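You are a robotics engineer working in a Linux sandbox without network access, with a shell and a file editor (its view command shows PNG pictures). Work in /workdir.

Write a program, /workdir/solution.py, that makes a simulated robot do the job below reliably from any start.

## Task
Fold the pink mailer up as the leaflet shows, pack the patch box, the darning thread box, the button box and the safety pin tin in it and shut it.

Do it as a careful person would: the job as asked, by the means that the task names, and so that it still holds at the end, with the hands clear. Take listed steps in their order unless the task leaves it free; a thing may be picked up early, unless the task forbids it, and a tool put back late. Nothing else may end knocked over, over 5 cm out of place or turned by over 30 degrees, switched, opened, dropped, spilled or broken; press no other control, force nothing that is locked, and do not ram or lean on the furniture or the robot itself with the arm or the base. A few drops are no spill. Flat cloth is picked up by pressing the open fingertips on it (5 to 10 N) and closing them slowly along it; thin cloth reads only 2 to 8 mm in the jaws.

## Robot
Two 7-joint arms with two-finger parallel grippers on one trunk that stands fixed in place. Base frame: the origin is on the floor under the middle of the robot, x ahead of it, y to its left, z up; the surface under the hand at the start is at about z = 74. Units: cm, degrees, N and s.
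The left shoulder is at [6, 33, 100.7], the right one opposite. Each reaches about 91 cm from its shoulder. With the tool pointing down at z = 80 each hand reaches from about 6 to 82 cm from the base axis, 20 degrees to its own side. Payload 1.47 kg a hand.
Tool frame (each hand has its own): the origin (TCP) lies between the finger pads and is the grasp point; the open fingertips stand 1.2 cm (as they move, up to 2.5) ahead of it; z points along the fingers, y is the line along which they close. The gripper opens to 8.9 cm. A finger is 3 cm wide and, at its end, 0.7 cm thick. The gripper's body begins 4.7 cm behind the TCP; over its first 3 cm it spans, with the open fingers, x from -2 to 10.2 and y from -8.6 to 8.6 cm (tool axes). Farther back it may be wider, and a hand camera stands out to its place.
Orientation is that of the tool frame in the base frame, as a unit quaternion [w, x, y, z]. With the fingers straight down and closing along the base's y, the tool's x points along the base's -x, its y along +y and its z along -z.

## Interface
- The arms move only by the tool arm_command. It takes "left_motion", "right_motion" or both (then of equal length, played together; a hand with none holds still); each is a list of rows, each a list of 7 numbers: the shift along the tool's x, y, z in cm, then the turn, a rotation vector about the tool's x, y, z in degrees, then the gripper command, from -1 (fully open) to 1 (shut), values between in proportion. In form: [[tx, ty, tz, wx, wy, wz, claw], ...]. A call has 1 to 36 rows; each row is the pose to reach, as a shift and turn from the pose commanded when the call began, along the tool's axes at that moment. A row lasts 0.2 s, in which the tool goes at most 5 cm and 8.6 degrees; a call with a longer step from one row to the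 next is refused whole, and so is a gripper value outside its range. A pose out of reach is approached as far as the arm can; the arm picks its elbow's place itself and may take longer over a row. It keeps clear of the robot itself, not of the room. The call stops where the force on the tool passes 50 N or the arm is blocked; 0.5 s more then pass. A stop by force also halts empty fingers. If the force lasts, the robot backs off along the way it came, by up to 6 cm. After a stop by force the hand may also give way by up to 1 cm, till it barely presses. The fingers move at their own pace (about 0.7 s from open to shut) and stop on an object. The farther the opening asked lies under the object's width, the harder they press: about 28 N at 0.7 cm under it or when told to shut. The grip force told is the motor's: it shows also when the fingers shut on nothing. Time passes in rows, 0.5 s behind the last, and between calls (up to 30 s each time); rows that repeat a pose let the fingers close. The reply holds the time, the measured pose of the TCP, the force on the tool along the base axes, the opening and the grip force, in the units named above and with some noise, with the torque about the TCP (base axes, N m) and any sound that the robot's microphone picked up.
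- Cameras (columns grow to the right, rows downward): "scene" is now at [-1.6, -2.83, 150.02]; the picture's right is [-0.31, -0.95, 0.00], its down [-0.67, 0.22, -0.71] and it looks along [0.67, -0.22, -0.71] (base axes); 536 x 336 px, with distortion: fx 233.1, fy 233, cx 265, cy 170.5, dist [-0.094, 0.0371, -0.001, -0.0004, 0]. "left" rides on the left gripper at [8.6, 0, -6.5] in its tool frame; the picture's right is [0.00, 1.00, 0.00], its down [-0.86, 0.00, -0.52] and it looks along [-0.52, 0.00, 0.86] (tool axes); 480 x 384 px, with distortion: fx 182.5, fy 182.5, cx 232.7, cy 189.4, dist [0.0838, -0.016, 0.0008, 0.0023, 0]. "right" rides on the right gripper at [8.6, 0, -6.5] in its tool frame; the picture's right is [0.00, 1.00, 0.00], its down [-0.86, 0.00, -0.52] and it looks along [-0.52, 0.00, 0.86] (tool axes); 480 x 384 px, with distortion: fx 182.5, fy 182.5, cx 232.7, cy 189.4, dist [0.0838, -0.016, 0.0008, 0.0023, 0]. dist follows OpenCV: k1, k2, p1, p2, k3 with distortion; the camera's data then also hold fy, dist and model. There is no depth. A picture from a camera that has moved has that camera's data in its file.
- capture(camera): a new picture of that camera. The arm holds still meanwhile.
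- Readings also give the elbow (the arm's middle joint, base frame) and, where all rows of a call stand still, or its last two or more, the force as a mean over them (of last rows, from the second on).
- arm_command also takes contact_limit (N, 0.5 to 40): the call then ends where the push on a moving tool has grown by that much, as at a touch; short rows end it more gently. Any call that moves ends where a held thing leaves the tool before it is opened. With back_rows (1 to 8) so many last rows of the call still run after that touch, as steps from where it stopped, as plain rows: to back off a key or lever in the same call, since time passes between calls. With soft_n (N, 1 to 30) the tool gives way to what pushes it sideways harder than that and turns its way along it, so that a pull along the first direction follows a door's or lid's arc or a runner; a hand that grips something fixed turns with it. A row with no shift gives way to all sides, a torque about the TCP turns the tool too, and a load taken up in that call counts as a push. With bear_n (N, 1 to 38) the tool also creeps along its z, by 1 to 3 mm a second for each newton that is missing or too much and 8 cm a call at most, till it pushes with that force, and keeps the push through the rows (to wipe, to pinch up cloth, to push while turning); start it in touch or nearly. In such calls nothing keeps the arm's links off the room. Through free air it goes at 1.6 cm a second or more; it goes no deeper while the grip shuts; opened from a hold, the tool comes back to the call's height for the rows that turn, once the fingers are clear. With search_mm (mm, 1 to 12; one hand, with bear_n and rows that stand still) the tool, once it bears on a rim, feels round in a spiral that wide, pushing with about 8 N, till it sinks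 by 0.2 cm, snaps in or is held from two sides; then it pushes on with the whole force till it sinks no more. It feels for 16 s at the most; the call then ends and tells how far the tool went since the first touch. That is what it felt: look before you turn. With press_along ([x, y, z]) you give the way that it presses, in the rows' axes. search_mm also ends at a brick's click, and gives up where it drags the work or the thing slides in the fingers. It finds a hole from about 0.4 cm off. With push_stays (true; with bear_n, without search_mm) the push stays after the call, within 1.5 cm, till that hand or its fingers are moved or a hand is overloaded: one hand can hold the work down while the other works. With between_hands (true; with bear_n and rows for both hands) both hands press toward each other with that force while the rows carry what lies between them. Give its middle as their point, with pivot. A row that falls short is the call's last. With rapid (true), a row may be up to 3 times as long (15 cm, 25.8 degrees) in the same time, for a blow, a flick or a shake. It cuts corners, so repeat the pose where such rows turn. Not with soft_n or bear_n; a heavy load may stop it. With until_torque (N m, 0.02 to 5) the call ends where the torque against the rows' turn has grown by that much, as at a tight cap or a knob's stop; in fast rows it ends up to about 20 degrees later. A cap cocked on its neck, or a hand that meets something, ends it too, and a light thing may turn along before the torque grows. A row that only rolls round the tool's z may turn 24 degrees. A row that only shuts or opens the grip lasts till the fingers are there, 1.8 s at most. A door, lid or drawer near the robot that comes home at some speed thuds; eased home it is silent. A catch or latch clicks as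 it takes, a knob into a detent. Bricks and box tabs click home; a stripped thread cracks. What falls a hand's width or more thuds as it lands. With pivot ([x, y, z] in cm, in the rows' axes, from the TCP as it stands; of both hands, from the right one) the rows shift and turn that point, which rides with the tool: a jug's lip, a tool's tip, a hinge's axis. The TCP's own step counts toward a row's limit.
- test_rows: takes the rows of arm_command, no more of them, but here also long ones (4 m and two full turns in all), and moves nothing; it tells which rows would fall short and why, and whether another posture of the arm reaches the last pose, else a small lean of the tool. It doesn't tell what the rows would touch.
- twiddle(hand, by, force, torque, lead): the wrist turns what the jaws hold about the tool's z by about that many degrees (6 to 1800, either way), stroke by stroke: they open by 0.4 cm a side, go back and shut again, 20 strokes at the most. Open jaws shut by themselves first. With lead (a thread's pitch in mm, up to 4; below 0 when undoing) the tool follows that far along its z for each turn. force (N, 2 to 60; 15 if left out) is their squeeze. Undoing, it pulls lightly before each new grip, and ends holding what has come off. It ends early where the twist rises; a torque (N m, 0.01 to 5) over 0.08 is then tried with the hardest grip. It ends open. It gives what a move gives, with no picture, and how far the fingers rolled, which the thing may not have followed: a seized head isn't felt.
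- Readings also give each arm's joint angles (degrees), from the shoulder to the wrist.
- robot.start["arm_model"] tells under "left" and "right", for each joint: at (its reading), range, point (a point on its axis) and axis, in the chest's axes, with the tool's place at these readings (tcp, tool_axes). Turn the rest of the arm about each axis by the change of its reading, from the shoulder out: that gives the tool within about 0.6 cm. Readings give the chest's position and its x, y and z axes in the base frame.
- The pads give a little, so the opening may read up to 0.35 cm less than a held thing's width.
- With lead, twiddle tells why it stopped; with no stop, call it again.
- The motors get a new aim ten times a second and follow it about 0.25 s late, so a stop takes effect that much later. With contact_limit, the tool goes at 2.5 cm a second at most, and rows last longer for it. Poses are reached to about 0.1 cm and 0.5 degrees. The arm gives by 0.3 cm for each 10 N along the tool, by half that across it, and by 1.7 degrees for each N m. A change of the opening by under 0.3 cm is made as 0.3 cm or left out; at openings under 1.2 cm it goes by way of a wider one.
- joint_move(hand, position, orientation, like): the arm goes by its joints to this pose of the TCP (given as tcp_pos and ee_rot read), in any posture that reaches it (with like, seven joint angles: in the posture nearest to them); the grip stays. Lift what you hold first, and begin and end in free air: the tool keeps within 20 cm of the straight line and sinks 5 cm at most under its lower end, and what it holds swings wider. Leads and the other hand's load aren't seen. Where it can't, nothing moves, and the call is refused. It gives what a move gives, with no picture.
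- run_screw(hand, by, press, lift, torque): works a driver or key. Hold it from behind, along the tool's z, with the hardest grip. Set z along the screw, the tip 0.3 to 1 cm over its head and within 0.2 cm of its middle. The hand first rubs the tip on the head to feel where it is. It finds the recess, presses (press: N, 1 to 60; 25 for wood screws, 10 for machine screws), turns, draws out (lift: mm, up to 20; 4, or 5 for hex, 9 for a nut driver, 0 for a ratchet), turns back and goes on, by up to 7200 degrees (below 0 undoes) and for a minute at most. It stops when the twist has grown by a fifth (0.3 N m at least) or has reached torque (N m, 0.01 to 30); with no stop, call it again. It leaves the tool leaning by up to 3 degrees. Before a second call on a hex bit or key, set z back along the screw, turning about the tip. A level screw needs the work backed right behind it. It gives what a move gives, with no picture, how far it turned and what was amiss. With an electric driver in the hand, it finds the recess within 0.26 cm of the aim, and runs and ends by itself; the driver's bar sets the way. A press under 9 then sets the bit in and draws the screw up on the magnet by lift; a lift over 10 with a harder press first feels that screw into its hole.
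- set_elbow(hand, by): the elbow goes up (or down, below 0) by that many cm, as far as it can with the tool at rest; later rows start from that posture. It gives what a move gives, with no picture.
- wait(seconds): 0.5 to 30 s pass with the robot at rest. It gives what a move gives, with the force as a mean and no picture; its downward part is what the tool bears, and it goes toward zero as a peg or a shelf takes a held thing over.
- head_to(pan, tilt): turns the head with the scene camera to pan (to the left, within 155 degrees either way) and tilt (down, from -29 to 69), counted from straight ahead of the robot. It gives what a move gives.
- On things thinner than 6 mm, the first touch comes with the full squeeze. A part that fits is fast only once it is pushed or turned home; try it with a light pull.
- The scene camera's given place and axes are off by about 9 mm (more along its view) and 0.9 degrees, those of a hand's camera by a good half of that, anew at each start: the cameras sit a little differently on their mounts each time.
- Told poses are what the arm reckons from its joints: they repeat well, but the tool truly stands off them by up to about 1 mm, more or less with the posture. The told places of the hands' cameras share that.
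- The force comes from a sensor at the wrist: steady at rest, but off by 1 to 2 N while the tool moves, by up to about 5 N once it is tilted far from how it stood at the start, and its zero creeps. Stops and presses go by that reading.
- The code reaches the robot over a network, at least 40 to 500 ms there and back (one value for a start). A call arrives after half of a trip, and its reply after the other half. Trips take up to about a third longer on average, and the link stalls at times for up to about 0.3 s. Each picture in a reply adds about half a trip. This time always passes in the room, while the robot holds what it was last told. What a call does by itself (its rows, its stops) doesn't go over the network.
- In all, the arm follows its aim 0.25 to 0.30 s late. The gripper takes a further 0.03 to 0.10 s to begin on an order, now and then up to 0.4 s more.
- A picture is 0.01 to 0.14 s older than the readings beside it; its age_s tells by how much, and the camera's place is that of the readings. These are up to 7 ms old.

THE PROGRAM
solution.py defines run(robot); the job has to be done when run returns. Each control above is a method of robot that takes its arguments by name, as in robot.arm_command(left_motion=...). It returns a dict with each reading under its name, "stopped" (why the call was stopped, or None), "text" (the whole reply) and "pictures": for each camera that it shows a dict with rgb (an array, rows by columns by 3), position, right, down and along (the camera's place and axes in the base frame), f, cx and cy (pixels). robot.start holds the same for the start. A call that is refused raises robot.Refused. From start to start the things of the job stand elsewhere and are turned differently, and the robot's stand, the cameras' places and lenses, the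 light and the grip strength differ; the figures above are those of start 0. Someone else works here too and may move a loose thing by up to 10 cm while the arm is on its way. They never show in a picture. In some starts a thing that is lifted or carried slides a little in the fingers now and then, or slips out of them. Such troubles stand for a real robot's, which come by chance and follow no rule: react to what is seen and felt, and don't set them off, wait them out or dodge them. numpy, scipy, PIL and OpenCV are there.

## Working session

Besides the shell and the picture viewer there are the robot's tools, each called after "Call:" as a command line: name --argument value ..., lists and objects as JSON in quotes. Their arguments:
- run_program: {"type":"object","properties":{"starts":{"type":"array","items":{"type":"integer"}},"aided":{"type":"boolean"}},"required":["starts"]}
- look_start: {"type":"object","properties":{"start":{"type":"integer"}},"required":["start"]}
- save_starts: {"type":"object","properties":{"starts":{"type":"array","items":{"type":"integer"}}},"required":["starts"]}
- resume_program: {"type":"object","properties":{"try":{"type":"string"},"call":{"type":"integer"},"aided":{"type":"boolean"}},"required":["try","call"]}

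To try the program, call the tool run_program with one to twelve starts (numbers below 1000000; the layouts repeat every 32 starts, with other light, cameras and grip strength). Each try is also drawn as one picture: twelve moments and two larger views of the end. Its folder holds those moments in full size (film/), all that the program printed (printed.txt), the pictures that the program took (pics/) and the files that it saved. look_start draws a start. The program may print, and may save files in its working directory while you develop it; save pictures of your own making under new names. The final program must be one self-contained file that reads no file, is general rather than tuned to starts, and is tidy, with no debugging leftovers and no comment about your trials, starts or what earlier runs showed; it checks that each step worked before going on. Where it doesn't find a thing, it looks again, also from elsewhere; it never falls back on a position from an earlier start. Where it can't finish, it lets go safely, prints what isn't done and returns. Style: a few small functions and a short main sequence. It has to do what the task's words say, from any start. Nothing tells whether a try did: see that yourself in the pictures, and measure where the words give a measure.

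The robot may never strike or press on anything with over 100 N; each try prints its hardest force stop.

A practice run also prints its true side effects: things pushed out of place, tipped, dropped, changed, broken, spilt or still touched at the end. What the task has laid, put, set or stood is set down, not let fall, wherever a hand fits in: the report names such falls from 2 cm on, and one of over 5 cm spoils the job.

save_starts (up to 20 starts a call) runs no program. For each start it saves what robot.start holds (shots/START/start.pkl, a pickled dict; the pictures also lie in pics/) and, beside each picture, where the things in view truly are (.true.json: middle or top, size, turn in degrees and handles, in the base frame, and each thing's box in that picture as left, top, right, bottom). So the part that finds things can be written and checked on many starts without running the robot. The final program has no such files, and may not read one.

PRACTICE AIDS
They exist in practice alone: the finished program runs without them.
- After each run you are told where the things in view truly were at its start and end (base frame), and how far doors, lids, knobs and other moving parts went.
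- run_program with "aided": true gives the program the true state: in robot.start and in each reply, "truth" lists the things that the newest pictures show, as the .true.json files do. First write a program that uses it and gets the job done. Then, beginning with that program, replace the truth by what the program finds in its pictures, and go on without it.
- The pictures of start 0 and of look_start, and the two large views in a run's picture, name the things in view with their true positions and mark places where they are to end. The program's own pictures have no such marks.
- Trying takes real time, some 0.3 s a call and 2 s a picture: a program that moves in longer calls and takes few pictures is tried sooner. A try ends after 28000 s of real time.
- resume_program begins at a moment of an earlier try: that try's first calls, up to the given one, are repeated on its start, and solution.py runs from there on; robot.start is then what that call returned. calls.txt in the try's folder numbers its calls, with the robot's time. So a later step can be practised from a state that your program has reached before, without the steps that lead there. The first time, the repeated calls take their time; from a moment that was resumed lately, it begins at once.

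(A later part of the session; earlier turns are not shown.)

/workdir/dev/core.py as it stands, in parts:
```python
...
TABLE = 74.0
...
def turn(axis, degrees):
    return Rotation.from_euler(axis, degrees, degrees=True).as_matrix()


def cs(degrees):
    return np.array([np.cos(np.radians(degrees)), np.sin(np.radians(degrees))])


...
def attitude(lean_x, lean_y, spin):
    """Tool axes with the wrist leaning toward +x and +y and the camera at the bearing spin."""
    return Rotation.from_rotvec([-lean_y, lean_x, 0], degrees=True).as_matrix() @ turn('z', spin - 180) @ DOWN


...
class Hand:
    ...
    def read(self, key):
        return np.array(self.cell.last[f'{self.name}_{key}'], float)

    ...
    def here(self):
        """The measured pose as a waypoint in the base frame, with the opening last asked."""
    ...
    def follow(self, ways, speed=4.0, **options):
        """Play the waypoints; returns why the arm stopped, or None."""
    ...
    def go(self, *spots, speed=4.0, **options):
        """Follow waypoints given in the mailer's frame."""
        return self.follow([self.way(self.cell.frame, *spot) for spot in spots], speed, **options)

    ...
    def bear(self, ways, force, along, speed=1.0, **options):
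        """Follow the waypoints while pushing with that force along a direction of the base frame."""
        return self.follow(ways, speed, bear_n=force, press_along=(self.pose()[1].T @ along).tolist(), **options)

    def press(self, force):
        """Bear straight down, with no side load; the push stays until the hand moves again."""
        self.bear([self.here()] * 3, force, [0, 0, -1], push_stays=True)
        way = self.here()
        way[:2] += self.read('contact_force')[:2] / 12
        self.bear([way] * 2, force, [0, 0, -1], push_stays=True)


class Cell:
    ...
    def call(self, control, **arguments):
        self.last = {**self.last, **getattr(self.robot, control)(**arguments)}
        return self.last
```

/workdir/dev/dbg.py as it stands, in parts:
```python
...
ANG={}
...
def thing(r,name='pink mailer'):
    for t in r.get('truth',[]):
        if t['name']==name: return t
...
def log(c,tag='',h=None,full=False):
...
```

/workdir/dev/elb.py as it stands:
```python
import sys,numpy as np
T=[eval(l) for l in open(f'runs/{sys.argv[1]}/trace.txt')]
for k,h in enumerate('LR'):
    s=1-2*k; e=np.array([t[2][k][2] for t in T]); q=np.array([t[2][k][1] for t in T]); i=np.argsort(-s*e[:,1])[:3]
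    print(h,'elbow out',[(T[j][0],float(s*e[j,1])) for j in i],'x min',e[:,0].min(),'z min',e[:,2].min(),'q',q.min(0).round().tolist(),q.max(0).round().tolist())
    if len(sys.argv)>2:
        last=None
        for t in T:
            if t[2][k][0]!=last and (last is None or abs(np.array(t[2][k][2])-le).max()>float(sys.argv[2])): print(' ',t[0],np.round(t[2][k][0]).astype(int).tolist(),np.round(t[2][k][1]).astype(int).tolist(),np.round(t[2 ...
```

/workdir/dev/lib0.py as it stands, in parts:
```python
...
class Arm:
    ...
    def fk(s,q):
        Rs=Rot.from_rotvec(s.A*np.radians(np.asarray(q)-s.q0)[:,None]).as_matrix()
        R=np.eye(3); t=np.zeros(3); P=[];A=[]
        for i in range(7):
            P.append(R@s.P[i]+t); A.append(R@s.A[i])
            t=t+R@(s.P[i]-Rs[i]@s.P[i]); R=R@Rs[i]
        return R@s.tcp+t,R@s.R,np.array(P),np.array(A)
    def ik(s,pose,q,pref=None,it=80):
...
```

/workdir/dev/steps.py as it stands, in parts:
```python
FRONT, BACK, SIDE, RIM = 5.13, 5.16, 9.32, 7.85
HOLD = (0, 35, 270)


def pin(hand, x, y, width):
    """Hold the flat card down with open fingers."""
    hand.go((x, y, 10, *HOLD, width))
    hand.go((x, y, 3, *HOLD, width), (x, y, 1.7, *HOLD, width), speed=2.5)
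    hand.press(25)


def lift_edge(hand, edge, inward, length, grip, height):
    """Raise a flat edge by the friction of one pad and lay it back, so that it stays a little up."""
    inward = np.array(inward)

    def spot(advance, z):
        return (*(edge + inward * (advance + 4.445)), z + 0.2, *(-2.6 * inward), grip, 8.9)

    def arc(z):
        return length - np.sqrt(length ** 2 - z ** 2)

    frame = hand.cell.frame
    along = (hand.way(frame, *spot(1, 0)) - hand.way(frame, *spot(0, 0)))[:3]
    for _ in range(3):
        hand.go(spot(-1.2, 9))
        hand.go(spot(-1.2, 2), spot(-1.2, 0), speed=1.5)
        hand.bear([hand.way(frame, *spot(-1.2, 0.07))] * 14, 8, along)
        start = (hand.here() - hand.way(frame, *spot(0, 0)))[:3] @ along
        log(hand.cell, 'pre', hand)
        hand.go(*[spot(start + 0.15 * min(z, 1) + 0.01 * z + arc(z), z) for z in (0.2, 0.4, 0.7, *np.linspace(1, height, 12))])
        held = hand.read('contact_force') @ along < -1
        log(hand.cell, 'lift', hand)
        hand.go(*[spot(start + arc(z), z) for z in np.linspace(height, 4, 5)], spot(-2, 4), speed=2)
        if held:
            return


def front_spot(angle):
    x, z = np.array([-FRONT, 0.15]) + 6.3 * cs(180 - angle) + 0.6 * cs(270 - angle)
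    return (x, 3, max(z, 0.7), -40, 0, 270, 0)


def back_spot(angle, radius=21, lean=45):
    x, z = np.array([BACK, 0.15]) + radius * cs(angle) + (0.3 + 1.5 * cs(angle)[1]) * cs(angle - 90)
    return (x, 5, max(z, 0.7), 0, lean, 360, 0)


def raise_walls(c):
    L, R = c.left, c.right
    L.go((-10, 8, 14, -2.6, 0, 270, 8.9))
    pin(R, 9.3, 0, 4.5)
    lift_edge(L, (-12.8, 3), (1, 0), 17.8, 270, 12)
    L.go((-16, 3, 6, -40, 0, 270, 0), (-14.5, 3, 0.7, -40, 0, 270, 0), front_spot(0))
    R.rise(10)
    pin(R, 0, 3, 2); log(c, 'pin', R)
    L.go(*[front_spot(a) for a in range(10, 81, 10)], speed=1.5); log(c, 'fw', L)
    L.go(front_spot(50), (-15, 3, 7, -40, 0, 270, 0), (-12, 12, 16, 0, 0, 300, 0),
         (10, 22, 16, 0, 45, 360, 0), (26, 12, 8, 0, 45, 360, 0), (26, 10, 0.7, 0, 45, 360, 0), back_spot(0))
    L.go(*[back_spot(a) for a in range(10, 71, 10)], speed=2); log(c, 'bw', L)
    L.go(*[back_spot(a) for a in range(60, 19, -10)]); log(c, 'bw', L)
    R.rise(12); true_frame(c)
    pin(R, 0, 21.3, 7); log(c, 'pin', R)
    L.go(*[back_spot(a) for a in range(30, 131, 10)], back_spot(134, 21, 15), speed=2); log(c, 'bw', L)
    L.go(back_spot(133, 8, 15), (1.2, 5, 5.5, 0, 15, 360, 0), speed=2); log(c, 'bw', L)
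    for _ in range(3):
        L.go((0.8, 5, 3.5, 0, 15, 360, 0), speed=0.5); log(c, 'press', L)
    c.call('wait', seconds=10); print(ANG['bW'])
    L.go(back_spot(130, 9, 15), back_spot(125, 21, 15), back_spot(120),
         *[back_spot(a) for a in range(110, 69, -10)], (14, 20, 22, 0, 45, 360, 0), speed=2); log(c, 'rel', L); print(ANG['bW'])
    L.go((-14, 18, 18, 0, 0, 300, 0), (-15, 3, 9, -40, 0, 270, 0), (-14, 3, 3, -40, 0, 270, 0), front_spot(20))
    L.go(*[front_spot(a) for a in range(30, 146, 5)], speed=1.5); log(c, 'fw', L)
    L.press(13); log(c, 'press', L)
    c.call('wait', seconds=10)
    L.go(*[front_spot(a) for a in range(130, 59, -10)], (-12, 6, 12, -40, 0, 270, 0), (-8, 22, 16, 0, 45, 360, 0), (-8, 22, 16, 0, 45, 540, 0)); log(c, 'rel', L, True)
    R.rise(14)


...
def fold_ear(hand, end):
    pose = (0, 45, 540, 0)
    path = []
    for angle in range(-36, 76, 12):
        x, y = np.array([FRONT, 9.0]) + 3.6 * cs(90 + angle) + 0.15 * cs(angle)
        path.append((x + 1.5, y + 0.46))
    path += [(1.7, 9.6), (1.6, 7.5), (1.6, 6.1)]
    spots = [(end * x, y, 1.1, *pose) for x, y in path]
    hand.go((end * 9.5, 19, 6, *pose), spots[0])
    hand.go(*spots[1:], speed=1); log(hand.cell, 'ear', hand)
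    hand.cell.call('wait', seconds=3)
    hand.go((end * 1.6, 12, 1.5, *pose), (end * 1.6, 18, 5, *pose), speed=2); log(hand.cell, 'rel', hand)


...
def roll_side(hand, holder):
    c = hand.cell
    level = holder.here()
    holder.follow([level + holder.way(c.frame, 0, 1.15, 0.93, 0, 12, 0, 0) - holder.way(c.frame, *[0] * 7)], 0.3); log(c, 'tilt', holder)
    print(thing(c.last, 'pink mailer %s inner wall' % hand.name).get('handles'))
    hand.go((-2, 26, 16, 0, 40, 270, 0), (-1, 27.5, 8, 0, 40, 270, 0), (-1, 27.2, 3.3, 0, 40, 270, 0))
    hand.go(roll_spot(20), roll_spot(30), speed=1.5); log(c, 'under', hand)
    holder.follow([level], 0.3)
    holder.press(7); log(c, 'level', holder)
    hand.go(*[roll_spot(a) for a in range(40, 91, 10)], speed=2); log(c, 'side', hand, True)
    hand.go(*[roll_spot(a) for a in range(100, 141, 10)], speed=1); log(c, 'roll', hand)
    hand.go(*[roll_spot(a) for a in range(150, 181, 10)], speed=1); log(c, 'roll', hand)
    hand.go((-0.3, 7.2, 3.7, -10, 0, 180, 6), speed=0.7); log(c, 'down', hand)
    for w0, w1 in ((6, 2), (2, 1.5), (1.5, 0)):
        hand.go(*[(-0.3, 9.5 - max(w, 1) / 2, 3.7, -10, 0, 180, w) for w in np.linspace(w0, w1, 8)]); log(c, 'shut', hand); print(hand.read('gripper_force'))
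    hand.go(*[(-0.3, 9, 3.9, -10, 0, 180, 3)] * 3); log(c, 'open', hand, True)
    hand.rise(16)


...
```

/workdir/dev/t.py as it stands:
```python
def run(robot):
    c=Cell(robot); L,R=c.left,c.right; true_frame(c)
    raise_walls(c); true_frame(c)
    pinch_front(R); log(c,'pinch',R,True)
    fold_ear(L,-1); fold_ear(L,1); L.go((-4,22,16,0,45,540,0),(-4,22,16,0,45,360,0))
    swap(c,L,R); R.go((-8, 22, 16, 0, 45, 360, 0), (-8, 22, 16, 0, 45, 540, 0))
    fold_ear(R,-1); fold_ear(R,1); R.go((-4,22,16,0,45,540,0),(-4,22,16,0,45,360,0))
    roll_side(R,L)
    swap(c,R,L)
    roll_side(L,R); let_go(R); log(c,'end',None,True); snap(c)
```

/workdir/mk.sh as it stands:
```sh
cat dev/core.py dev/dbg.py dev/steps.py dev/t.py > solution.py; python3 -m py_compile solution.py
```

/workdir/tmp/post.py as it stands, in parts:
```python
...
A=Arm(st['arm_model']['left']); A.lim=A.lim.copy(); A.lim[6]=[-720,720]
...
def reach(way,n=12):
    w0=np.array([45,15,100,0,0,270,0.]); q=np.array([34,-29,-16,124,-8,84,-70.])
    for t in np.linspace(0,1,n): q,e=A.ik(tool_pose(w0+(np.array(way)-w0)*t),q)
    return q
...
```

```bash
cd /workdir; head -42 runs/042_start19/printed.txt; python3 dev/elb.py 042_start19
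```

```text
pre   #8 L[-8.2  3.   0.2] F[-8.5  0.1  4.4]  tip-base0.1,tip-fW0.0
lift  #9 L[-3.3  3.  12.3] F[-7.8  3.4  5.1] LoW=3 RoW=3 bW=37 fW=12 dM[1.3 0.1 0. ] tilt37 
pin   #17 R[ 0.2 -2.9  1.1] F[-0.4  0.5 22.8] LoW=0 RoW=0 bW=11 fW=22 dM[ 0.5 -0.1 -2. ] tilt0 tip-base0.0
fw    #18 L[-6.8  2.9  6.4] F[-2.9 -0.5  0. ] fW=75 dM[ 0.5 -0.1 -2. ] tilt0 tip-fW0.0,finger-fW0.1
bw    #20 L[14.   5.1 19.3] F[0.6 0.4 0.3] T=3 bW=67 fW=36 l=9 dM[ 0.5 -0.1 -2. ] tilt0 
bw    #21 L[25.1  5.   6.6] F[0.8 0.2 0. ] bW=28 l=1 dM[ 0.5 -0.1 -2. ] tilt0 finger-T0.0,knuckle-T0.0
pin   #26 R[  0.1 -21.3   1. ] F[-1.2 -0.  23. ]  dM[ 0.  -0.1 -1. ] tilt0 tip-RiW0.0
bw    #27 L[-8.3  5.  16.3] F[0.6 0.4 0.6] l=6 dM[ 0.  -0.1 -1. ] tilt0 
bw    #28 L[1.2 5.  5.6] F[0.1 0.1 5. ] LbE=-2 RbE=-2 bW=137 l=2 dM[ 0.  -0.1 -1. ] tilt0 tip-bW0.0,tip-l0.0
press #29 L[1.4 4.9 4.3] F[ 2.6  0.6 16.7] LbE=-12 RbE=-12 bW=143 dM[ 0.  -0.1 -1. ] tilt0 tip-bW0.0
press #30 L[1.1 4.9 3.9] F[ 4.8  0.4 21.5] LbE=-23 RbE=-23 bW=148 dM[ 0.  -0.1 -1. ] tilt0 tip-bW0.0
press #31 L[0.9 4.9 3.6] F[ 5.9 -0.9 22.5] LbE=-31 bW=150 dM[ 0.  -0.1 -1. ] tilt0 tip-bW0.0
160.7
rel   #33 L[13.7 20.1 21.4] F[ 0.2 -0.1  0.3] LbE=-40 RbE=-40 bW=99 dM[-0.2 -0.1  0. ] tilt0 
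99.0
fw    #35 L[-0.3  3.1  4.5] F[-1.7  0.   3. ] fW=122 dM[ 2.2 -0.3 -6. ] tilt0 tip-fW0.4,finger-fW0.0
press #37 L[-0.2  3.   2.8] F[-2.   0.7  7.9] fW=136 dM[ 2.2 -0.3 -6. ] tilt0 tip-fW0.2,finger-fW0.0
rel   #40 L[-7.9 21.9 16. ] F[ 0.3 -0.2  0.2] RbE=-40 dM[ 2.2 -0.3 -5. ] tilt0 
pinch #47 R[-5.2 -4.3  4.5] F[1.5 2.2 5.6] w0.27 RbE=-40 T=1 bW=95 fW=90 tip-fW0.0,finger-fW0.0
ear   #49 L[-1.6  6.1  1.2] F[ 1.   0.7 -0.1] LfE=151 dM[ 0.2 -0.3  0. ] tilt0 tip-LfE0.1,finger-LfE0.3,conn-LG0.0
rel   #51 L[-1.6 18.   5. ] F[ 0.5 -0.1  0.1] LfE=86 dM[ 0.1 -0.3  0. ] tilt0 
ear   #53 L[1.5 6.1 1. ] F[0.5 0.2 0.3] bW=93 dM[ 0.1 -0.3  0. ] tilt0 tip-base0.3,body-LG0.2
rel   #55 L[ 1.7 17.9  5. ] F[0.5 0.1 0.2]  dM[ 0.1 -0.3  0. ] tilt0 
pinch #65 L[-5.2  4.3  4.6] F[ 1.8 -1.   5.3] w0.31  tip-fW0.0,finger-fW0.0
ear   #68 R[-1.5 -6.2  1.1] F[ 1.9 -0.5 -0.9] RfE=144 tip-base0.4,tip-RfE0.0,finger-RfE0.0,conn-RG0.3
rel   #70 R[ -1.7 -18.    5. ] F[ 0.9  0.2 -0.6] RfE=82 
ear   #72 R[ 1.5 -6.   1.2] F[ 0.7  0.4 -0.5] bW=91 knuckle-RfE0.4,body-RG0.1,conn-RG0.1
rel   #74 R[  1.6 -18.1   4.9] F[ 0.8  0.5 -0.3]  
tilt  #76 L[-5.2  5.3  5.5] F[ 1.3 -2.1  5.9] w0.31 LoW=11 dM[-0.1  0.3  0. ] tilt11 tip-fW0.0,finger-fW0.0,finger-LfE0.0
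[[45.9, -19.5, 80.5]]
under #78 R[ -1.  -21.6   5.4] F[ 0.7 -0.2 -0.7] RWt=4 RiW=4 RoW=8 dM[-0.1  0.3  0. ] tilt11 
level #81 L[-5.2  4.5  4.6] F[ 0.7 -1.   5.5] w0.27 LoW=0 RWt=8 RiW=7 RoW=26 dM[-0.1  0.2  0. ] tilt0 tip-fW0.0,finger-fW0.0,knuckle-LfE0.4
side  #82 R[ -1.  -11.   13.4] F[ 0.5 -0.6 -0.3] LbE=-40 LfE=86 RWt=10 RfE=89 RiW=9 RoW=81 bW=89 fW=90 dM[-0.1  0.2  0. ] tilt0 tip-RiW0.0,finger-RiW0.0
  HANDS 1.8 at call 83
roll  #83 R[-1.  -6.4 12.1] F[-0.3 -0.3  1.3] RWt=40 RiW=13 RoW=88 bW=85 dM[-0.1  0.2  0. ] tilt0 tip-RiW0.0,finger-RiW0.4
  HANDS 0.9 at call 84
roll  #84 R[-1.  -6.8  8.3] F[0.  0.5 1.3] RWt=84 RbE=-45 RoW=85 dM[-0.1  0.2  0. ] tilt0 tip-RoW0.2,tip-RiW0.0
down  #85 R[-0.3 -7.2  3.7] F[0.1 1.2 1.5] RWt=79 RiW=59 RoW=88 bW=80 dM[-0.1  0.2  0. ] tilt0 tip-RiW0.1,finger-RoW0.4
shut  #86 R[-0.4 -8.3  3.7] F[-0.1  3.6 -2.2] RWt=96 RiW=67 RoW=89 bW=76 tip-RfE0.2,tip-RoW0.0,tip-RiW0.1,finger-RfE0.2,finger-RoW0.0,finger-RiW0.4
6.7
shut  #87 R[-0.3 -8.6  3.8] F[-0.8  6.2 -1.5] RWt=84 RiW=84 tip-RfE0.4,tip-RoW0.1,tip-RiW0.0,finger-RfE0.4,finger-RoW0.0,finger-RiW0.2
10.5
L elbow out [(39, 41.99), (40, 38.0), (41, 37.99)] x min 3.0 z min 109.2 q [-7.0, -21.0, -62.0, 64.0, -113.0, 21.0, -162.0] [46.0, 64.0, 51.0, 155.0, 76.0, 90.0, 143.0]
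R elbow out [(59, 35.4), (60, 35.4), (61, 35.4)] x min -0.6 z min 120.4 q [-7.0, -23.0, -13.0, 102.0, -20.0, 22.0, -150.0] [43.0, 39.0, 19.0, 156.0, 100.0, 73.0, 149.0]
```

View /workdir/runs/042_start19/film.png

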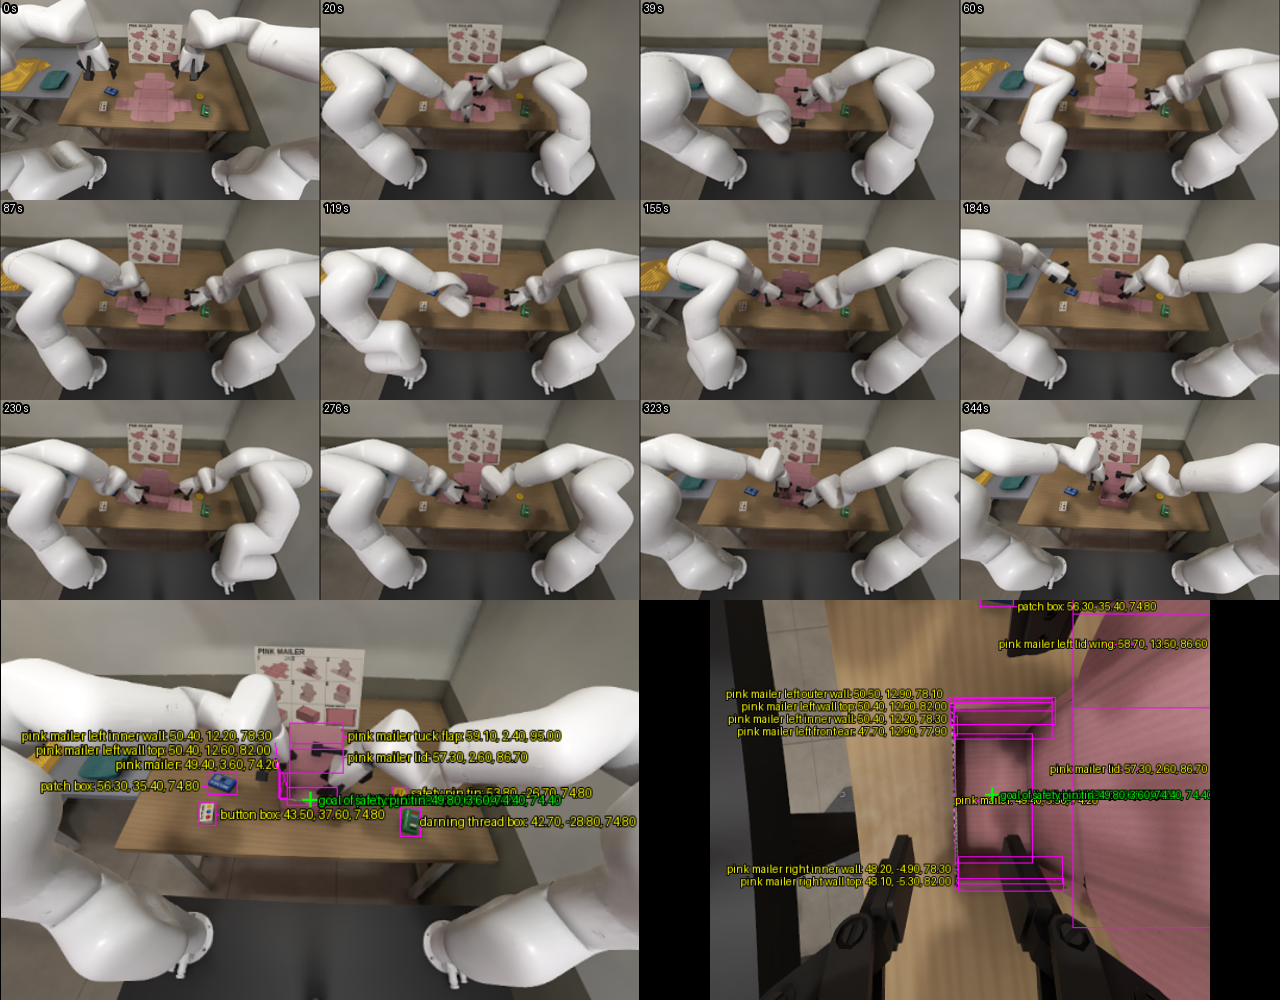

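```bash
cd /workdir; python3 - <<'E'
s=open('dev/steps.py').read()
s=s.replace("""    c.call('wait', seconds=10); print(ANG['bW'])
""","")
s=s.replace("pin(R, 0, 21.3, 7); log","pin(R, 0, 20, 8); log").replace("hand.press(25)","hand.press(32)")
s=s.replace("""    return (x, 3, max(z, 0.7), -40, 0, 270, 0)""","""    return (x, y, max(z, 0.7), -40, 0, 270, 0)""").replace("def front_spot(angle):","def front_spot(angle, y=3):")
s=s.replace("""(-15, 3, 9, -40, 0, 270, 0), (-14, 3, 3, -40, 0, 270, 0), front_spot(20))
    L.go(*[front_spot(a) for a in range(30, 146, 5)]""","""(-15, -3, 9, -40, 0, 270, 0), (-14, -3, 3, -40, 0, 270, 0), front_spot(20, -3))
    L.go(*[front_spot(a, -3) for a in range(30, 146, 5)]""").replace("L.go(*[front_spot(a) for a in range(130, 59, -10)]","L.go(*[front_spot(a, -3) for a in range(130, 59, -10)]")
s=s.replace("""    hand.go(*[(-0.3, 9, 3.9, -10, 0, 180, 3)] * 3); log(c, 'open', hand, True)
""","""    hand.go(*[(-0.3, 9, 3.9, -10, 0, 180, 2)] * 3); log(c, 'open', hand, True)
    hand.go((-0.3, 9, 2.2, -10, 0, 180, 2)); log(c, 'deep', hand)
    hand.bear([hand.here()] * 8, 12, [0, 0, -1]); log(c, 'seat', hand, True)
    hand.go((-0.3, 9, 3.9, -10, 0, 180, 2)); log(c, 'up', hand, True)
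""")
open('dev/steps.py','w').write(s)
E
sh mk.sh
cat > tmp/post2.py <<'E'
import sys; sys.path.insert(0,'tmp'); sys.path.insert(0,'dev')
from post import *
from core import attitude,turn
A.lim[6]=[-175,175]; print(A.lim.tolist())
for mx,my in ((47,0),(55,0),(47,7),(47,-7)):
  for ly,sp in ((45,270),(65,270),(85,270)):
    q=reach([mx+5.16,my+5,74+23,0,ly,sp,0],20); s=f'{mx},{my} ly{ly}:'
    for phi in range(0,111,10):
        R=turn('y',-phi); ax=R@attitude(0,ly,sp); tip=np.array([mx+5.16,my,74+17.8])+R@[0,5,4.5]
        q,e=A.ik((tip-ax[:,2]*2.4,ax),q)
        if phi in(0,50,100): s+=f' | {phi} e{e:.1f} q{q} elb{A.fk(q)[2][3]}'
    print(s)
E
python3 tmp/post2.py
```

```text
[[-175.0, 175.0], [-116.0, 118.0], [-175.0, 175.0], [-3.0, 181.0], [-175.0, 175.0], [-95.0, 178.0], [-175.0, 175.0]]
47,0 ly45: | 0 e0.0 q[  37.    5.  -23.  119.   56.   58. -108.] elb[ 13.  30. 130.] | 50 e0.0 q[ -47.  -41.   69.  151.  124.   57. -173.] elb[ -3.  17. 124.] | 100 e28.9 q[ -36. -100.  123.  168.  173.   66. -173.] elb[-14.  13.  93.]
47,0 ly65: | 0 e0.0 q[  35.   10.  -29.  123.   78.   72. -128.] elb[ 15.  30. 129.] | 50 e11.7 q[  25.   -3.  -12.  145.  106.   58. -173.] elb[ 10.  33. 130.] | 100 e26.5 q[ 109.   84.  -67.  163.  173.  115. -173.] elb[  1.   4. 102.]
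47,0 ly85: | 0 e0.0 q[  31.   21.  -31.  124.   94.   94. -142.] elb[ 20.  28. 126.] | 50 e0.0 q[  78.   71.  -84.  139.  143.  140. -173.] elb[ 17.   7. 110.] | 100 e21.7 q[  84.   95.  -74.  145.  173.  146. -173.] elb[14.  5. 97.]
55,0 ly45: | 0 e0.0 q[  28.   19.  -18.  100.   57.   65. -107.] elb[ 20.  28. 127.] | 50 e10.1 q[  46.    1.  -23.  133.  116.   30. -173.] elb[ 11.  30. 130.] | 100 e26.3 q[ 120.   99.  -66.  155.  173.   76. -173.] elb[-4.  6. 94.]
55,0 ly65: | 0 e0.0 q[  24.   24.  -21.  104.   79.   77. -124.] elb[ 22.  28. 126.] | 50 e7.5 q[  72.   22.  -67.  131.  111.   76. -173.] elb[ 15.  22. 127.] | 100 e23.5 q[  94.   91.  -71.  147.  173.  116. -173.] elb[ 9.  3. 99.]
55,0 ly85: | 0 e0.0 q[  20.   32.  -22.  105.   95.   94. -135.] elb[ 25.  28. 123.] | 50 e0.0 q[  65.   67.  -78.  121.  140.  132. -173.] elb[ 22.  10. 111.] | 100 e20.2 q[  73.   98.  -79.  129.  173.  140. -173.] elb[20.  7. 96.]
47,7 ly45: | 0 e0.0 q[  34.    3.  -29.  121.   53.   64. -112.] elb[ 12.  32. 130.] | 50 e4.0 q[ -44.  -33.   54.  155.  113.   58. -173.] elb[ -1.  21. 127.] | 100 e32.2 q[ -48.  -76.  119.  177.  173.   81. -173.] elb[-10.   8. 105.]
47,7 ly65: | 0 e0.0 q[  32.   10.  -36.  123.   73.   80. -131.] elb[ 16.  31. 129.] | 50 e11.1 q[  30.   -5.  -30.  147.   94.   64. -173.] elb[  9.  34. 130.] | 100 e26.1 q[  91.   85.  -66.  163.  173.  134. -173.] elb[ 10.   4. 101.]
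47,7 ly85: | 0 e0.0 q[  26.   23.  -37.  122.   88.  102. -143.] elb[ 21.  29. 126.] | 50 e13.5 q[  19.   17.  -29.  133.   89.   97. -173.] elb[ 19.  31. 127.] | 100 e43.6 q[ -12.   22.    3.  134.   86.   91. -173.] elb[ 22.  36. 126.]
47,-7 ly45: | 0 e0.0 q[  39.    9.  -16.  115.   58.   53. -103.] elb[ 14.  28. 129.] | 50 e0.0 q[ -46.  -36.   79.  143.  130.   45. -173.] elb[ -2.  18. 125.] | 100 e24.6 q[ -32. -114.  119.  154.  173.   54. -173.] elb[-13.  16.  86.]
47,-7 ly65: | 0 e0.0 q[  37.   12.  -22.  120.   83.   65. -125.] elb[ 16.  28. 128.] | 50 e12.6 q[  53.    1.  -29.  140.  117.   52. -173.] elb[ 11.  30. 130.] | 100 e25.6 q[ 122.   89.  -68.  158.  173.   97. -173.] elb[-5.  6. 99.]
47,-7 ly85: | 0 e0.0 q[  34.   21.  -25.  122.  101.   86. -141.] elb[ 20.  26. 126.] | 50 e0.0 q[  86.   64.  -82.  137.  144.  126. -173.] elb[ 13.   7. 113.] | 100 e21.5 q[  96.   95.  -75.  144.  173.  132. -173.] elb[ 8.  4. 97.]
```

Call:
run_program --starts '[19]' --aided true

```text
start 19: the program crashed; ended at 307 s after 102 calls; force stops 0; side effects: kit mailer front is still touched; kit mailer right inner is still touched; picture: runs/043_start19/film.png
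truly, at the start (base frame, cm): pink mailer middle [46.8, 5.0, 74.1], turned -90.0 degrees; patch box middle [56.3, 35.4, 74.8], turned 68.0 degrees; pink mailer inside top [47.2, 5.0, 74.3], turned -90.0 degrees; darning thread box middle [42.7, -28.8, 74.8], turned -16.0 degrees; button box middle [43.5, 37.6, 74.8], turned 9.0 degrees; safety pin tin middle [53.8, -26.7, 74.8], turned 160.0 degrees; pink mailer right wall top middle [46.8, -12.4, 74.1], turned to 0.0 degrees (shut 90.0, open 0.0); pink mailer right outer wall middle [46.8, -8.2, 74.1], turned to -0.0 degrees (shut 90.0, open 0.0); pink mailer right inner wall middle [46.8, -16.5, 74.1], turned to 0.0 degrees (shut 90.0, open 0.0); pink mailer right front ear middle [37.9, -6.3, 74.1], turned to -0.0 degrees (shut 90.0, open 0.0); pink mailer right back ear middle [55.7, -6.3, 74.1], turned to 0.0 degrees (shut 90.0, open 0.0); pink mailer front wall middle [37.8, 5.0, 74.1], turned to -0.0 degrees (shut 90.0, open 0.0); pink mailer left inner wall middle [46.8, 26.5, 74.1], turned to 0.0 degrees (shut 90.0, open 0.0); pink mailer left wall top middle [46.8, 22.4, 74.1], turned to 0.0 degrees (shut 90.0, open 0.0); pink mailer left front ear middle [37.9, 16.3, 74.1], turned to -0.0 degrees (shut 90.0, open 0.0); pink mailer back wall middle [55.8, 5.0, 74.1], turned to -0.0 degrees (shut 90.0, open 0.0)
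truly, at the end (base frame, cm): pink mailer middle [49.8, 3.5, 75.2], turned -100.0 degrees; patch box middle [56.3, 35.4, 74.8], turned 68.0 degrees; pink mailer inside top [50.2, 3.5, 75.4], turned -100.0 degrees; darning thread box middle [42.7, -28.8, 74.8], turned -16.0 degrees; button box middle [43.5, 37.6, 74.8], turned 9.0 degrees; safety pin tin middle [53.8, -26.7, 74.8], turned 160.0 degrees; pink mailer right front ear middle [45.3, -5.4, 77.8], turned to 83.8 degrees (shut 90.0, open 0.0); pink mailer front wall middle [44.6, 4.0, 79.0], turned to 89.6 degrees (shut 90.0, open 0.0); pink mailer right inner wall middle [47.5, -9.4, 80.6], turned to 78.9 degrees (shut 90.0, open 0.0); pink mailer right outer wall middle [47.6, -8.9, 76.0], turned to 35.7 degrees (shut 90.0, open 0.0); pink mailer right back ear middle [51.8, -6.8, 78.2], turned to 77.9 degrees (shut 90.0, open 0.0); pink mailer right wall top middle [47.0, -12.4, 78.2], turned to 37.6 degrees (shut 90.0, open 0.0); pink mailer back wall middle [55.6, 2.1, 79.0], turned to 77.6 degrees (shut 90.0, open 0.0); pink mailer left front ear middle [48.5, 12.5, 80.0], turned to 88.4 degrees (shut 90.0, open 0.0); pink mailer right lid wing middle [55.3, -10.0, 86.1], turned to 0.1 degrees (shut 90.0, open 0.0); pink mailer lid middle [57.3, 0.8, 87.5], turned to 0.1 degrees (shut 90.0, open 0.0)
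truly, parts that move: pink mailer right wall top turns from 90 (shut) to 0 (open) degrees: 0 at the start, -1 to 64.3 on the way, 37.6 at the end; pink mailer right outer wall turns from 90 (shut) to 0 (open) degrees: -0 at the start, -0 to 90.3 on the way, 35.7 at the end; pink mailer right inner wall turns from 90 (shut) to 0 (open) degrees: 0 at the start, 0 to 118.5 on the way, 78.9 at the end; pink mailer right front ear turns from 90 (shut) to 0 (open) degrees: -0 at the start, -20 to 144.6 on the way, 83.8 at the end; pink mailer right back ear turns from 90 (shut) to 0 (open) degrees: 0 at the start, -29.6 to 145.7 on the way, 77.9 at the end; pink mailer front wall turns from 90 (shut) to 0 (open) degrees: -0 at the start, -0 to 145.5 on the way, 89.6 at the end; pink mailer left inner wall turns from 90 (shut) to 0 (open) degrees: 0 at the start, 0 to 0 on the way, -0 at the end; pink mailer left wall top turns from 90 (shut) to 0 (open) degrees: 0 at the start, 0 to 0 on the way, -0 at the end
80 LfE=88 RWt=6 RfE=89 RiW=5 RoW=84 bW=78 fW=90 dM[-0.   0.3 -1. ] tilt0 tip-RiW0.0,finger-RiW0.0
  HANDS 1.8 at call 82
roll  #82 R[-1.  -6.5 12.1] F[ 0.  -0.2  1.6] RWt=34 RiW=13 RoW=90 dM[-0.   0.3  0. ] tilt0 tip-RiW0.0,finger-RiW0.3
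  HANDS 1.0 at call 83
roll  #83 R[-1.  -6.7  8.2] F[-0.1  1.9  1.9] RWt=63 RbE=90 RiW=31 dM[-0.   0.3  0. ] tilt0 tip-RoW0.3,tip-RiW0.0
down  #84 R[-0.3 -7.2  3.7] F[0.3 1.  1.2] RiW=75 RoW=88 dM[-0.   0.3  0. ] tilt0 tip-RiW0.2
shut  #85 R[-0.4 -8.5  3.7] F[-0.3  2.3  0. ] RiW=105 RoW=90 dM[-0.1  0.2 -1. ] tilt0 tip-RfE0.3,tip-RbE0.3,tip-RoW0.0,tip-RiW0.2,finger-RfE0.3,finger-RoW0.0,finger-RiW0.4
0.4
shut  #86 R[-0.2 -8.8  3.7] F[-0.3  2.5 -0.2] RiW=112 dM[-0.   0.2 -1. ] tilt0 tip-RfE0.3,tip-RbE0.3,tip-RoW0.0,tip-RiW0.2,finger-RfE0.3,finger-RoW0.0,finger-RiW0.3
1.0
shut  #87 R[-0.3 -8.9  3.8] F[0.2 4.6 0.1] w0.94 RiW=117 dM[-0.1  0.1 -1. ] tilt0 tip-RfE0.2,tip-RbE0.2,tip-RoW0.0,tip-RiW0.1,finger-RfE0.2,finger-RoW0.0,finger-RiW0.1
17.4
open  #88 R[-0.3 -9.1  3.8] F[ 0.2  1.8 -0.1] LbE=80 LfE=88 RWt=59 RbE=90 RfE=90 RiW=116 RoW=90 fW=90 dM[-0.1  0.1 -1. ] tilt0 tip-RiW0.1,finger-RiW0.2
deep  #89 R[-0.4 -9.1  2.2] F[-0.2  1.4  0.3]  dM[-0.1  0.1 -1. ] tilt0 tip-RiW0.1,finger-RiW0.2
seat  #90 R[-0.3 -8.9  1.6] F[-4.  -0.9 11.2] LbE=80 LfE=88 RWt=63 RbE=90 RfE=90 RiW=113 RoW=90 bW=78 fW=90 dM[-0.   0.1 -1. ] tilt0 tip-RoW0.4,tip-RiW0.2,finger-RoW0.4,finger-RiW0.3,palm-RiW0.2
up    #91 R[-0.3 -9.1  3.2] F[ 0.3  1.7 -0.7] LbE=80 LfE=88 RWt=58 RbE=90 RfE=90 RiW=118 RoW=90 fW=90 dM[-0.1  0.2 -1. ] tilt0 tip-RiW0.2,finger-RiW0.2
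pinch #101 R[-5.1 -4.3  5. ] F[0.5 0.8 6.6] w0.31 RWt=37 RbE=78 RfE=84 RiW=75 RoW=40 l=0 dM[ 0.2 -0.3  0. ] tilt0 tip-fW0.0,finger-fW0.0,knuckle-RiW0.0
tilt  #102 R[-5.2 -5.5  5.5] F[0.1 1.2 1.1] w0.31 RiW=79 RoW=36 dM[ 0.1 -1.   0. ] tilt7 tip-fW0.0,finger-fW0.0,finger-RfE0.0,knuckle-RiW0.0
Traceback (most recent call last):
  File "solution.py", line 382, in run
    roll_side(L,R); let_go(R); log(c,'end',None,True); snap(c)
    ~~~~~~~~~^^^^^
  File "solution.py", line 350, in roll_side
    print(thing(c.last, 'pink mailer %s inner wall' % hand.name).get('handles'))
          ^^^^^^^^^^^^^^^^^^^^^^^^^^^^^^^^^^^^^^^^^^^^^^^^^^^^^^^^^^
AttributeError: 'NoneType' object has no attribute 'get'
```

```bash
cd /workdir; head -36 runs/043_start19/printed.txt; python3 - <<'E'
T=[eval(l) for l in open('runs/043_start19/trace.txt')]
print([(t[0],t[3].get('bW')) for t in T if t[0]>30 and t[0]<86])
E
sed -n '32p;46p;50p;52p;54p;64p;73p;81p' runs/043_start19/calls.txt
```

```text
pre   #8 L[-8.2  2.9  0.2] F[-7.4 -1.2  5.6]  tip-base0.1,tip-fW0.0
lift  #9 L[-3.4  3.  12.2] F[-7.5  0.9  5.4] LoW=4 RoW=3 bW=37 fW=11 dM[1.3 0.1 0. ] tilt37 
pin   #17 R[ 0.3 -2.9  1.3] F[ 0.5 -1.6  4.5] LoW=0 RoW=0 bW=12 fW=16 dM[ 0.8  0.  -3. ] tilt2 tip-base0.1
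fw    #18 L[-6.8  3.   6.2] F[-1.7  0.9 -1.3] fW=60 dM[ 1.7  0.  -6. ] tilt5 finger-fW0.0
bw    #20 L[14.   5.  19.3] F[ 1.1  0.5 -0.3] bW=71 fW=28 l=8 dM[ 1.7 -0.1 -7. ] tilt1 
bw    #21 L[25.2  5.   6.5] F[-0.3 -0.3  0.4] bW=27 l=0 dM[ 1.6 -0.1 -7. ] tilt0 finger-T0.0,knuckle-T0.1
pin   #26 R[  0.  -19.9   0.9] F[-1.9  2.  30.8]  tip-RiW0.0
bw    #27 L[-8.4  5.1 16.3] F[0.5 0.4 0.7] l=6 
bw    #28 L[1.2 5.  5.7] F[-2.7  0.7  6.8] RbE=-2 bW=136 l=2 tip-bW0.0,tip-l0.0
press #29 L[1.4 5.  4.3] F[ 3.6  0.1 15. ] LbE=-11 RbE=-11 bW=143 tip-bW0.0
press #30 L[1.1 4.9 3.9] F[ 6.4 -0.1 19.5] LbE=-22 RbE=-22 bW=147 dM[0. 0. 1.] tilt0 tip-bW0.0
press #31 L[1.  4.9 3.6] F[ 8.5 -1.4 20.8] LbE=-30 RbE=-30 bW=150 dM[0. 0. 1.] tilt0 tip-bW0.0
rel   #32 L[13.3 19.9 20.3] F[ 0.2 -0.3  0.3] LbE=-13 RbE=-13 bW=84 dM[-0.6  0.   2. ] tilt0 
83.9
fw    #34 L[ 0.1 -3.2  4.5] F[-1.9 -0.4  3.5] bW=82 fW=135 dM[ 1.2 -0.3 -2. ] tilt0 tip-fW0.0,finger-fW0.4
press #36 L[ 0.1 -3.2  3.7] F[-1.7  0.8 11. ] LfE=-9 RfE=-9 fW=141 dM[ 1.2 -0.3 -2. ] tilt0 tip-fW0.0
rel   #39 L[-8. 22. 16.] F[-0.2 -0.3  0.4] LfE=-7 RbE=-13 RfE=-7 fW=86 dM[ 1.2 -0.3 -2. ] tilt0 
pinch #46 R[-5.  -4.3  4.6] F[0.8 0.5 5.9] w0.27 LfE=-7 RbE=-13 RfE=-7 bW=80 fW=90 dM[0.3 0.  0. ] tilt0 tip-fW0.0,finger-fW0.0
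ear   #48 L[-1.6  6.1  1.1] F[1.2 0.3 0.8] LfE=156 dM[ 0.4 -0.1 -1. ] tilt0 tip-LfE0.3
rel   #50 L[-1.6 18.   5. ] F[ 0.4 -0.   0.2] LfE=90 dM[ 0.3 -0.2  0. ] tilt0 
ear   #52 L[1.6 6.1 1.1] F[-0.   0.8  0.1] LbE=141 bW=83 dM[ 0.4 -0.1  0. ] tilt0 tip-base0.4,tip-LbE0.0,finger-LbE0.0,conn-LG0.0
rel   #54 L[ 1.7 17.9  5. ] F[ 0.3 -0.4 -0.1] LbE=81 bW=80 dM[ 0.4 -0.1  0. ] tilt0 
pinch #64 L[-5.2  4.3  4.6] F[ 1.  -0.1  6.5] w0.27  tip-fW0.0,finger-fW0.0
ear   #67 R[-1.6 -6.1  1.1] F[ 1.4 -0.6 -0.8] RfE=145 dM[-0.   0.2  0. ] tilt0 tip-base0.4,tip-RfE0.0,finger-RfE0.0
rel   #69 R[ -1.6 -18.1   5. ] F[ 0.7  0.5 -0.8] RfE=82 dM[-0.1  0.1 -1. ] tilt0 
ear   #71 R[ 1.5 -6.1  1.1] F[ 0.  -0.7 -0.5] RbE=146 dM[-0.   0.2  0. ] tilt0 tip-base0.4,tip-RbE0.0,finger-RbE0.4,knuckle-RfE0.4,conn-RG0.3
rel   #73 R[  1.6 -18.1   5. ] F[ 0.8  0.3 -0.9] RbE=84 dM[-0.   0.2  0. ] tilt0 
tilt  #75 L[-5.2  5.3  5.4] F[ 1.1 -2.9  5.9] w0.27 LoW=11 bW=78 dM[-0.1  0.4  0. ] tilt11 tip-fW0.0,finger-fW0.0,finger-LfE0.0
[[46.0, -19.1, 80.6]]
under #77 R[ -0.9 -21.7   5.5] F[ 0.5 -0.2 -0.6] RWt=4 RiW=4 RoW=8 dM[-0.1  0.4  0. ] tilt11 
level #80 L[-5.2  4.5  4.5] F[0.3 0.5 6.8] w0.27 LoW=0 RWt=8 RiW=7 RoW=25 dM[-0.   0.3  0. ] tilt0 tip-fW0.0,finger-fW0.0,knuckle-LfE0.2
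side  #81 R[ -1.1 -10.9  13.5] F[ 0.7 -0.6  0.1] LbE=80 LfE=88 RWt=6 RfE=89 RiW=5 RoW=84 bW=78 fW=90 dM[-0.   0.3 -1. ] tilt0 tip-RiW0.0,finger-RiW0.0
  HANDS 1.8 at call 82
roll  #82 R[-1.  -6.5 12.1] F[ 0.  -0.2  1.6] RWt=34 RiW=13 RoW=90 dM[-0.   0.3  0. ] tilt0 tip-RiW0.0,finger-RiW0.3
  HANDS 1.0 at call 83
roll  #83 R[-1.  -6.7  8.2] F[-0.1  1.9  1.9] RWt=63 RbE=90 RiW=31 dM[-0.   0.3  0. ] tilt0 tip-RoW0.3,tip-RiW0.0
[(31, 149.9), (32, 83.9), (33, 82.2), (34, 82.2), (35, 82.2), (36, 82.2), (37, 82.2), (38, 82.2), (39, 82.2), (40, 82.2), (41, 82.2), (42, 82.0), (43, 82.0), (44, 81.2), (45, 80.2), (46, 80.2), (47, 80.2), (48, 79.9), (49, 79.9), (50, 79.9), (51, 79.9), (52, 82.9), (53, 82.1), (54, 80.1), (55, 80.1), (56, 80.1), (57, 80.1), (58, 80.1), (59, 80.1), (60, 80.1), (61, 80.1), (62, 79.9), (63, 79.4), (64, 79.4), (65, 79.4), (66, 79.4), (67, 79.3), (68, 79.3), (69, 79.3), (70, 79.3), (71, 80.7), (72, 80.2), (73, 80.2), (74, 78.5), (75, 78.4), (76, 78.4), (77, 78.4), (78, 78.2), (79, 78.2), (80, 78.2), (81, 78.0), (82, 78.0), (83, 78.0), (84, 78.1), (85, 78.1)]
32 85.2 s arm_command
46 140.2 s arm_command
50 152.7 s arm_command
52 159.1 s arm_command
54 165.2 s arm_command
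64 199.3 s arm_command
73 232.0 s arm_command
81 256.5 s arm_command
```

```bash
cd /workdir; sed -i 's/((45,270),(65,270),(85,270))/((55,450),(70,450),(85,450))/' tmp/post2.py; python3 tmp/post2.py
python3 - <<'E'
s=open('dev/steps.py').read()
a=s.index("    for _ in range(3):\n        L.go((0.8, 5, 3.5"); b=s.index("    L.go(back_spot(130, 9, 15), back_spot(125, 21, 15)")
s=s[:a]+"""    L.go((0.4, 5, 3.2, 0, 15, 360, 0), speed=0.5)
    for _ in range(14):
        way = L.here()
        way[2] += max(TABLE + DEEP - way[2], -0.25 if L.read('contact_force')[2] < 21 else 0)
        L.follow([way]); log(c, 'press', L)
"""+s[b:]
s=s.replace("HOLD = (0, 35, 270)","HOLD = (0, 35, 270)\nDEEP = 2.9")
a=s.index("    path = []"); b=s.index("    path += [(1.7")
s=s[:a]+"""    path = [(11, 15), (11, 11.2), (9.2, 11.7)] if end > 0 else [(9.5, 15), (9, 12.3)]
    for angle in range(-24, 76, 12):
        x, y = np.array([FRONT, 9.0]) + 3.6 * cs(90 + angle) + 0.15 * cs(angle)
        path.append((x + 1.5, y + 0.46))
"""+s[b:]
s=s.replace("hand.go((end * 9.5, 19, 6, *pose), spots[0])","hand.go((end * 10, 19, 6, *pose), spots[0])")
s=s.replace("""    print(thing(c.last, 'pink mailer %s inner wall' % hand.name).get('handles'))\n""","")
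open('dev/steps.py','w').write(s)
s=open('dev/core.py').read()
s=s.replace("""        self.bear([self.here()] * 3, force, [0, 0, -1], push_stays=True)
""","""        for _ in range(4):
            self.bear([self.here()] * 4, force, [0, 0, -1], push_stays=True)
            if self.read('contact_force')[2] > 0.7 * force:
                break
""")
open('dev/core.py','w').write(s)
E
sh mk.sh
```

```text
[[-175.0, 175.0], [-116.0, 118.0], [-175.0, 175.0], [-3.0, 181.0], [-175.0, 175.0], [-95.0, 178.0], [-175.0, 175.0]]
47,0 ly55: | 0 e0.0 q[ 29.   6. -19. 121.  67.  63.  62.] elb[ 14.  30. 129.] | 50 e0.0 q[ 35.  -9. -14. 147. 114.  41. -16.] elb[  7.  34. 130.] | 100 e0.0 q[ 31.  14. -17. 156. 140.  90. -88.] elb[ 17.  28. 128.]
47,0 ly70: | 0 e0.0 q[ 27.  12. -23. 123.  82.  76.  48.] elb[ 16.  30. 128.] | 50 e0.0 q[ 30.   1. -21. 143. 103.  66. -16.] elb[ 12.  32. 130.] | 100 e0.0 q[ 27.  18. -22. 147. 118.  92. -82.] elb[ 19.  29. 127.]
47,0 ly85: | 0 e0.0 q[ 24.  20. -24. 123.  93.  92.  38.] elb[ 20.  29. 127.] | 50 e0.0 q[ 26.  16. -25. 134.  97.  90. -18.] elb[ 18.  29. 128.] | 100 e0.0 q[ 25.  24. -24. 135. 101.  96. -76.] elb[ 22.  28. 126.]
55,0 ly55: | 0 e0.0 q[ 26.  21. -20. 103.  69.  70.  64.] elb[ 20.  28. 126.] | 50 e0.0 q[ 31.   5. -16. 133. 109.  46. -11.] elb[ 13.  30. 130.] | 100 e0.0 q[ 28.  22. -17. 142. 138.  88. -82.] elb[ 21.  27. 126.]
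55,0 ly70: | 0 e0.0 q[ 22.  25. -21. 105.  83.  81.  53.] elb[ 22.  28. 125.] | 50 e0.0 q[ 25.  14. -19. 127. 102.  70. -11.] elb[ 18.  29. 128.] | 100 e0.0 q[ 22.  27. -18. 132. 118.  90. -76.] elb[ 23.  28. 125.]
55,0 ly85: | 0 e0.0 q[ 18.  32. -20. 105.  94.  93.  44.] elb[ 25.  29. 123.] | 50 e0.0 q[ 20.  27. -20. 117.  98.  91. -12.] elb[ 23.  29. 125.] | 100 e0.0 q[ 19.  33. -20. 119. 102.  96. -69.] elb[ 26.  28. 123.]
47,7 ly55: | 0 e0.0 q[ 24.   5. -24. 122.  63.  70.  58.] elb[ 14.  32. 129.] | 50 e0.0 q[ 29. -13. -22. 151. 100.  47. -13.] elb[  5.  36. 130.] | 100 e0.0 q[ 26.  14. -28. 158. 125.  96. -87.] elb[ 17.  30. 128.]
47,7 ly70: | 0 e0.0 q[ 23.  12. -28. 123.  76.  84.  46.] elb[ 17.  31. 128.] | 50 e0.0 q[ 24.   0. -28. 144.  92.  73. -15.] elb[ 11.  33. 130.] | 100 e0.0 q[ 20.  19. -28. 147. 106.  98. -81.] elb[ 20.  31. 127.]
47,7 ly85: | 0 e0.0 q[ 19.  22. -30. 122.  87.  99.  37.] elb[ 21.  30. 126.] | 50 e0.0 q[ 20.  17. -30. 133.  89.  97. -19.] elb[ 19.  31. 127.] | 100 e0.0 q[ 18.  25. -28. 134.  92. 103. -76.] elb[ 23.  30. 125.]
47,-7 ly55: | 0 e0.0 q[ 33.   9. -14. 118.  71.  57.  65.] elb[ 15.  29. 129.] | 50 e0.0 q[ 39.  -3.  -8. 140. 126.  35. -19.] elb[  9.  31. 130.] | 100 e0.0 q[ 37.  16. -10. 151. 153.  86. -90.] elb[ 17.  26. 127.]
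47,-7 ly70: | 0 e0.0 q[ 31.  13. -17. 121.  88.  69.  50.] elb[ 17.  28. 128.] | 50 e0.0 q[ 35.   4. -15. 139. 113.  59. -17.] elb[ 13.  30. 130.] | 100 e0.0 q[ 34.  19. -16. 144. 129.  86. -82.] elb[ 19.  26. 127.]
47,-7 ly85: | 0 e0.0 q[ 29.  21. -19. 122. 100.  84.  39.] elb[ 20.  27. 126.] | 50 e0.0 q[ 31.  17. -19. 132. 105.  83. -18.] elb[ 18.  28. 127.] | 100 e0.0 q[ 31.  24. -19. 133. 110.  90. -75.] elb[ 21.  26. 125.]
```

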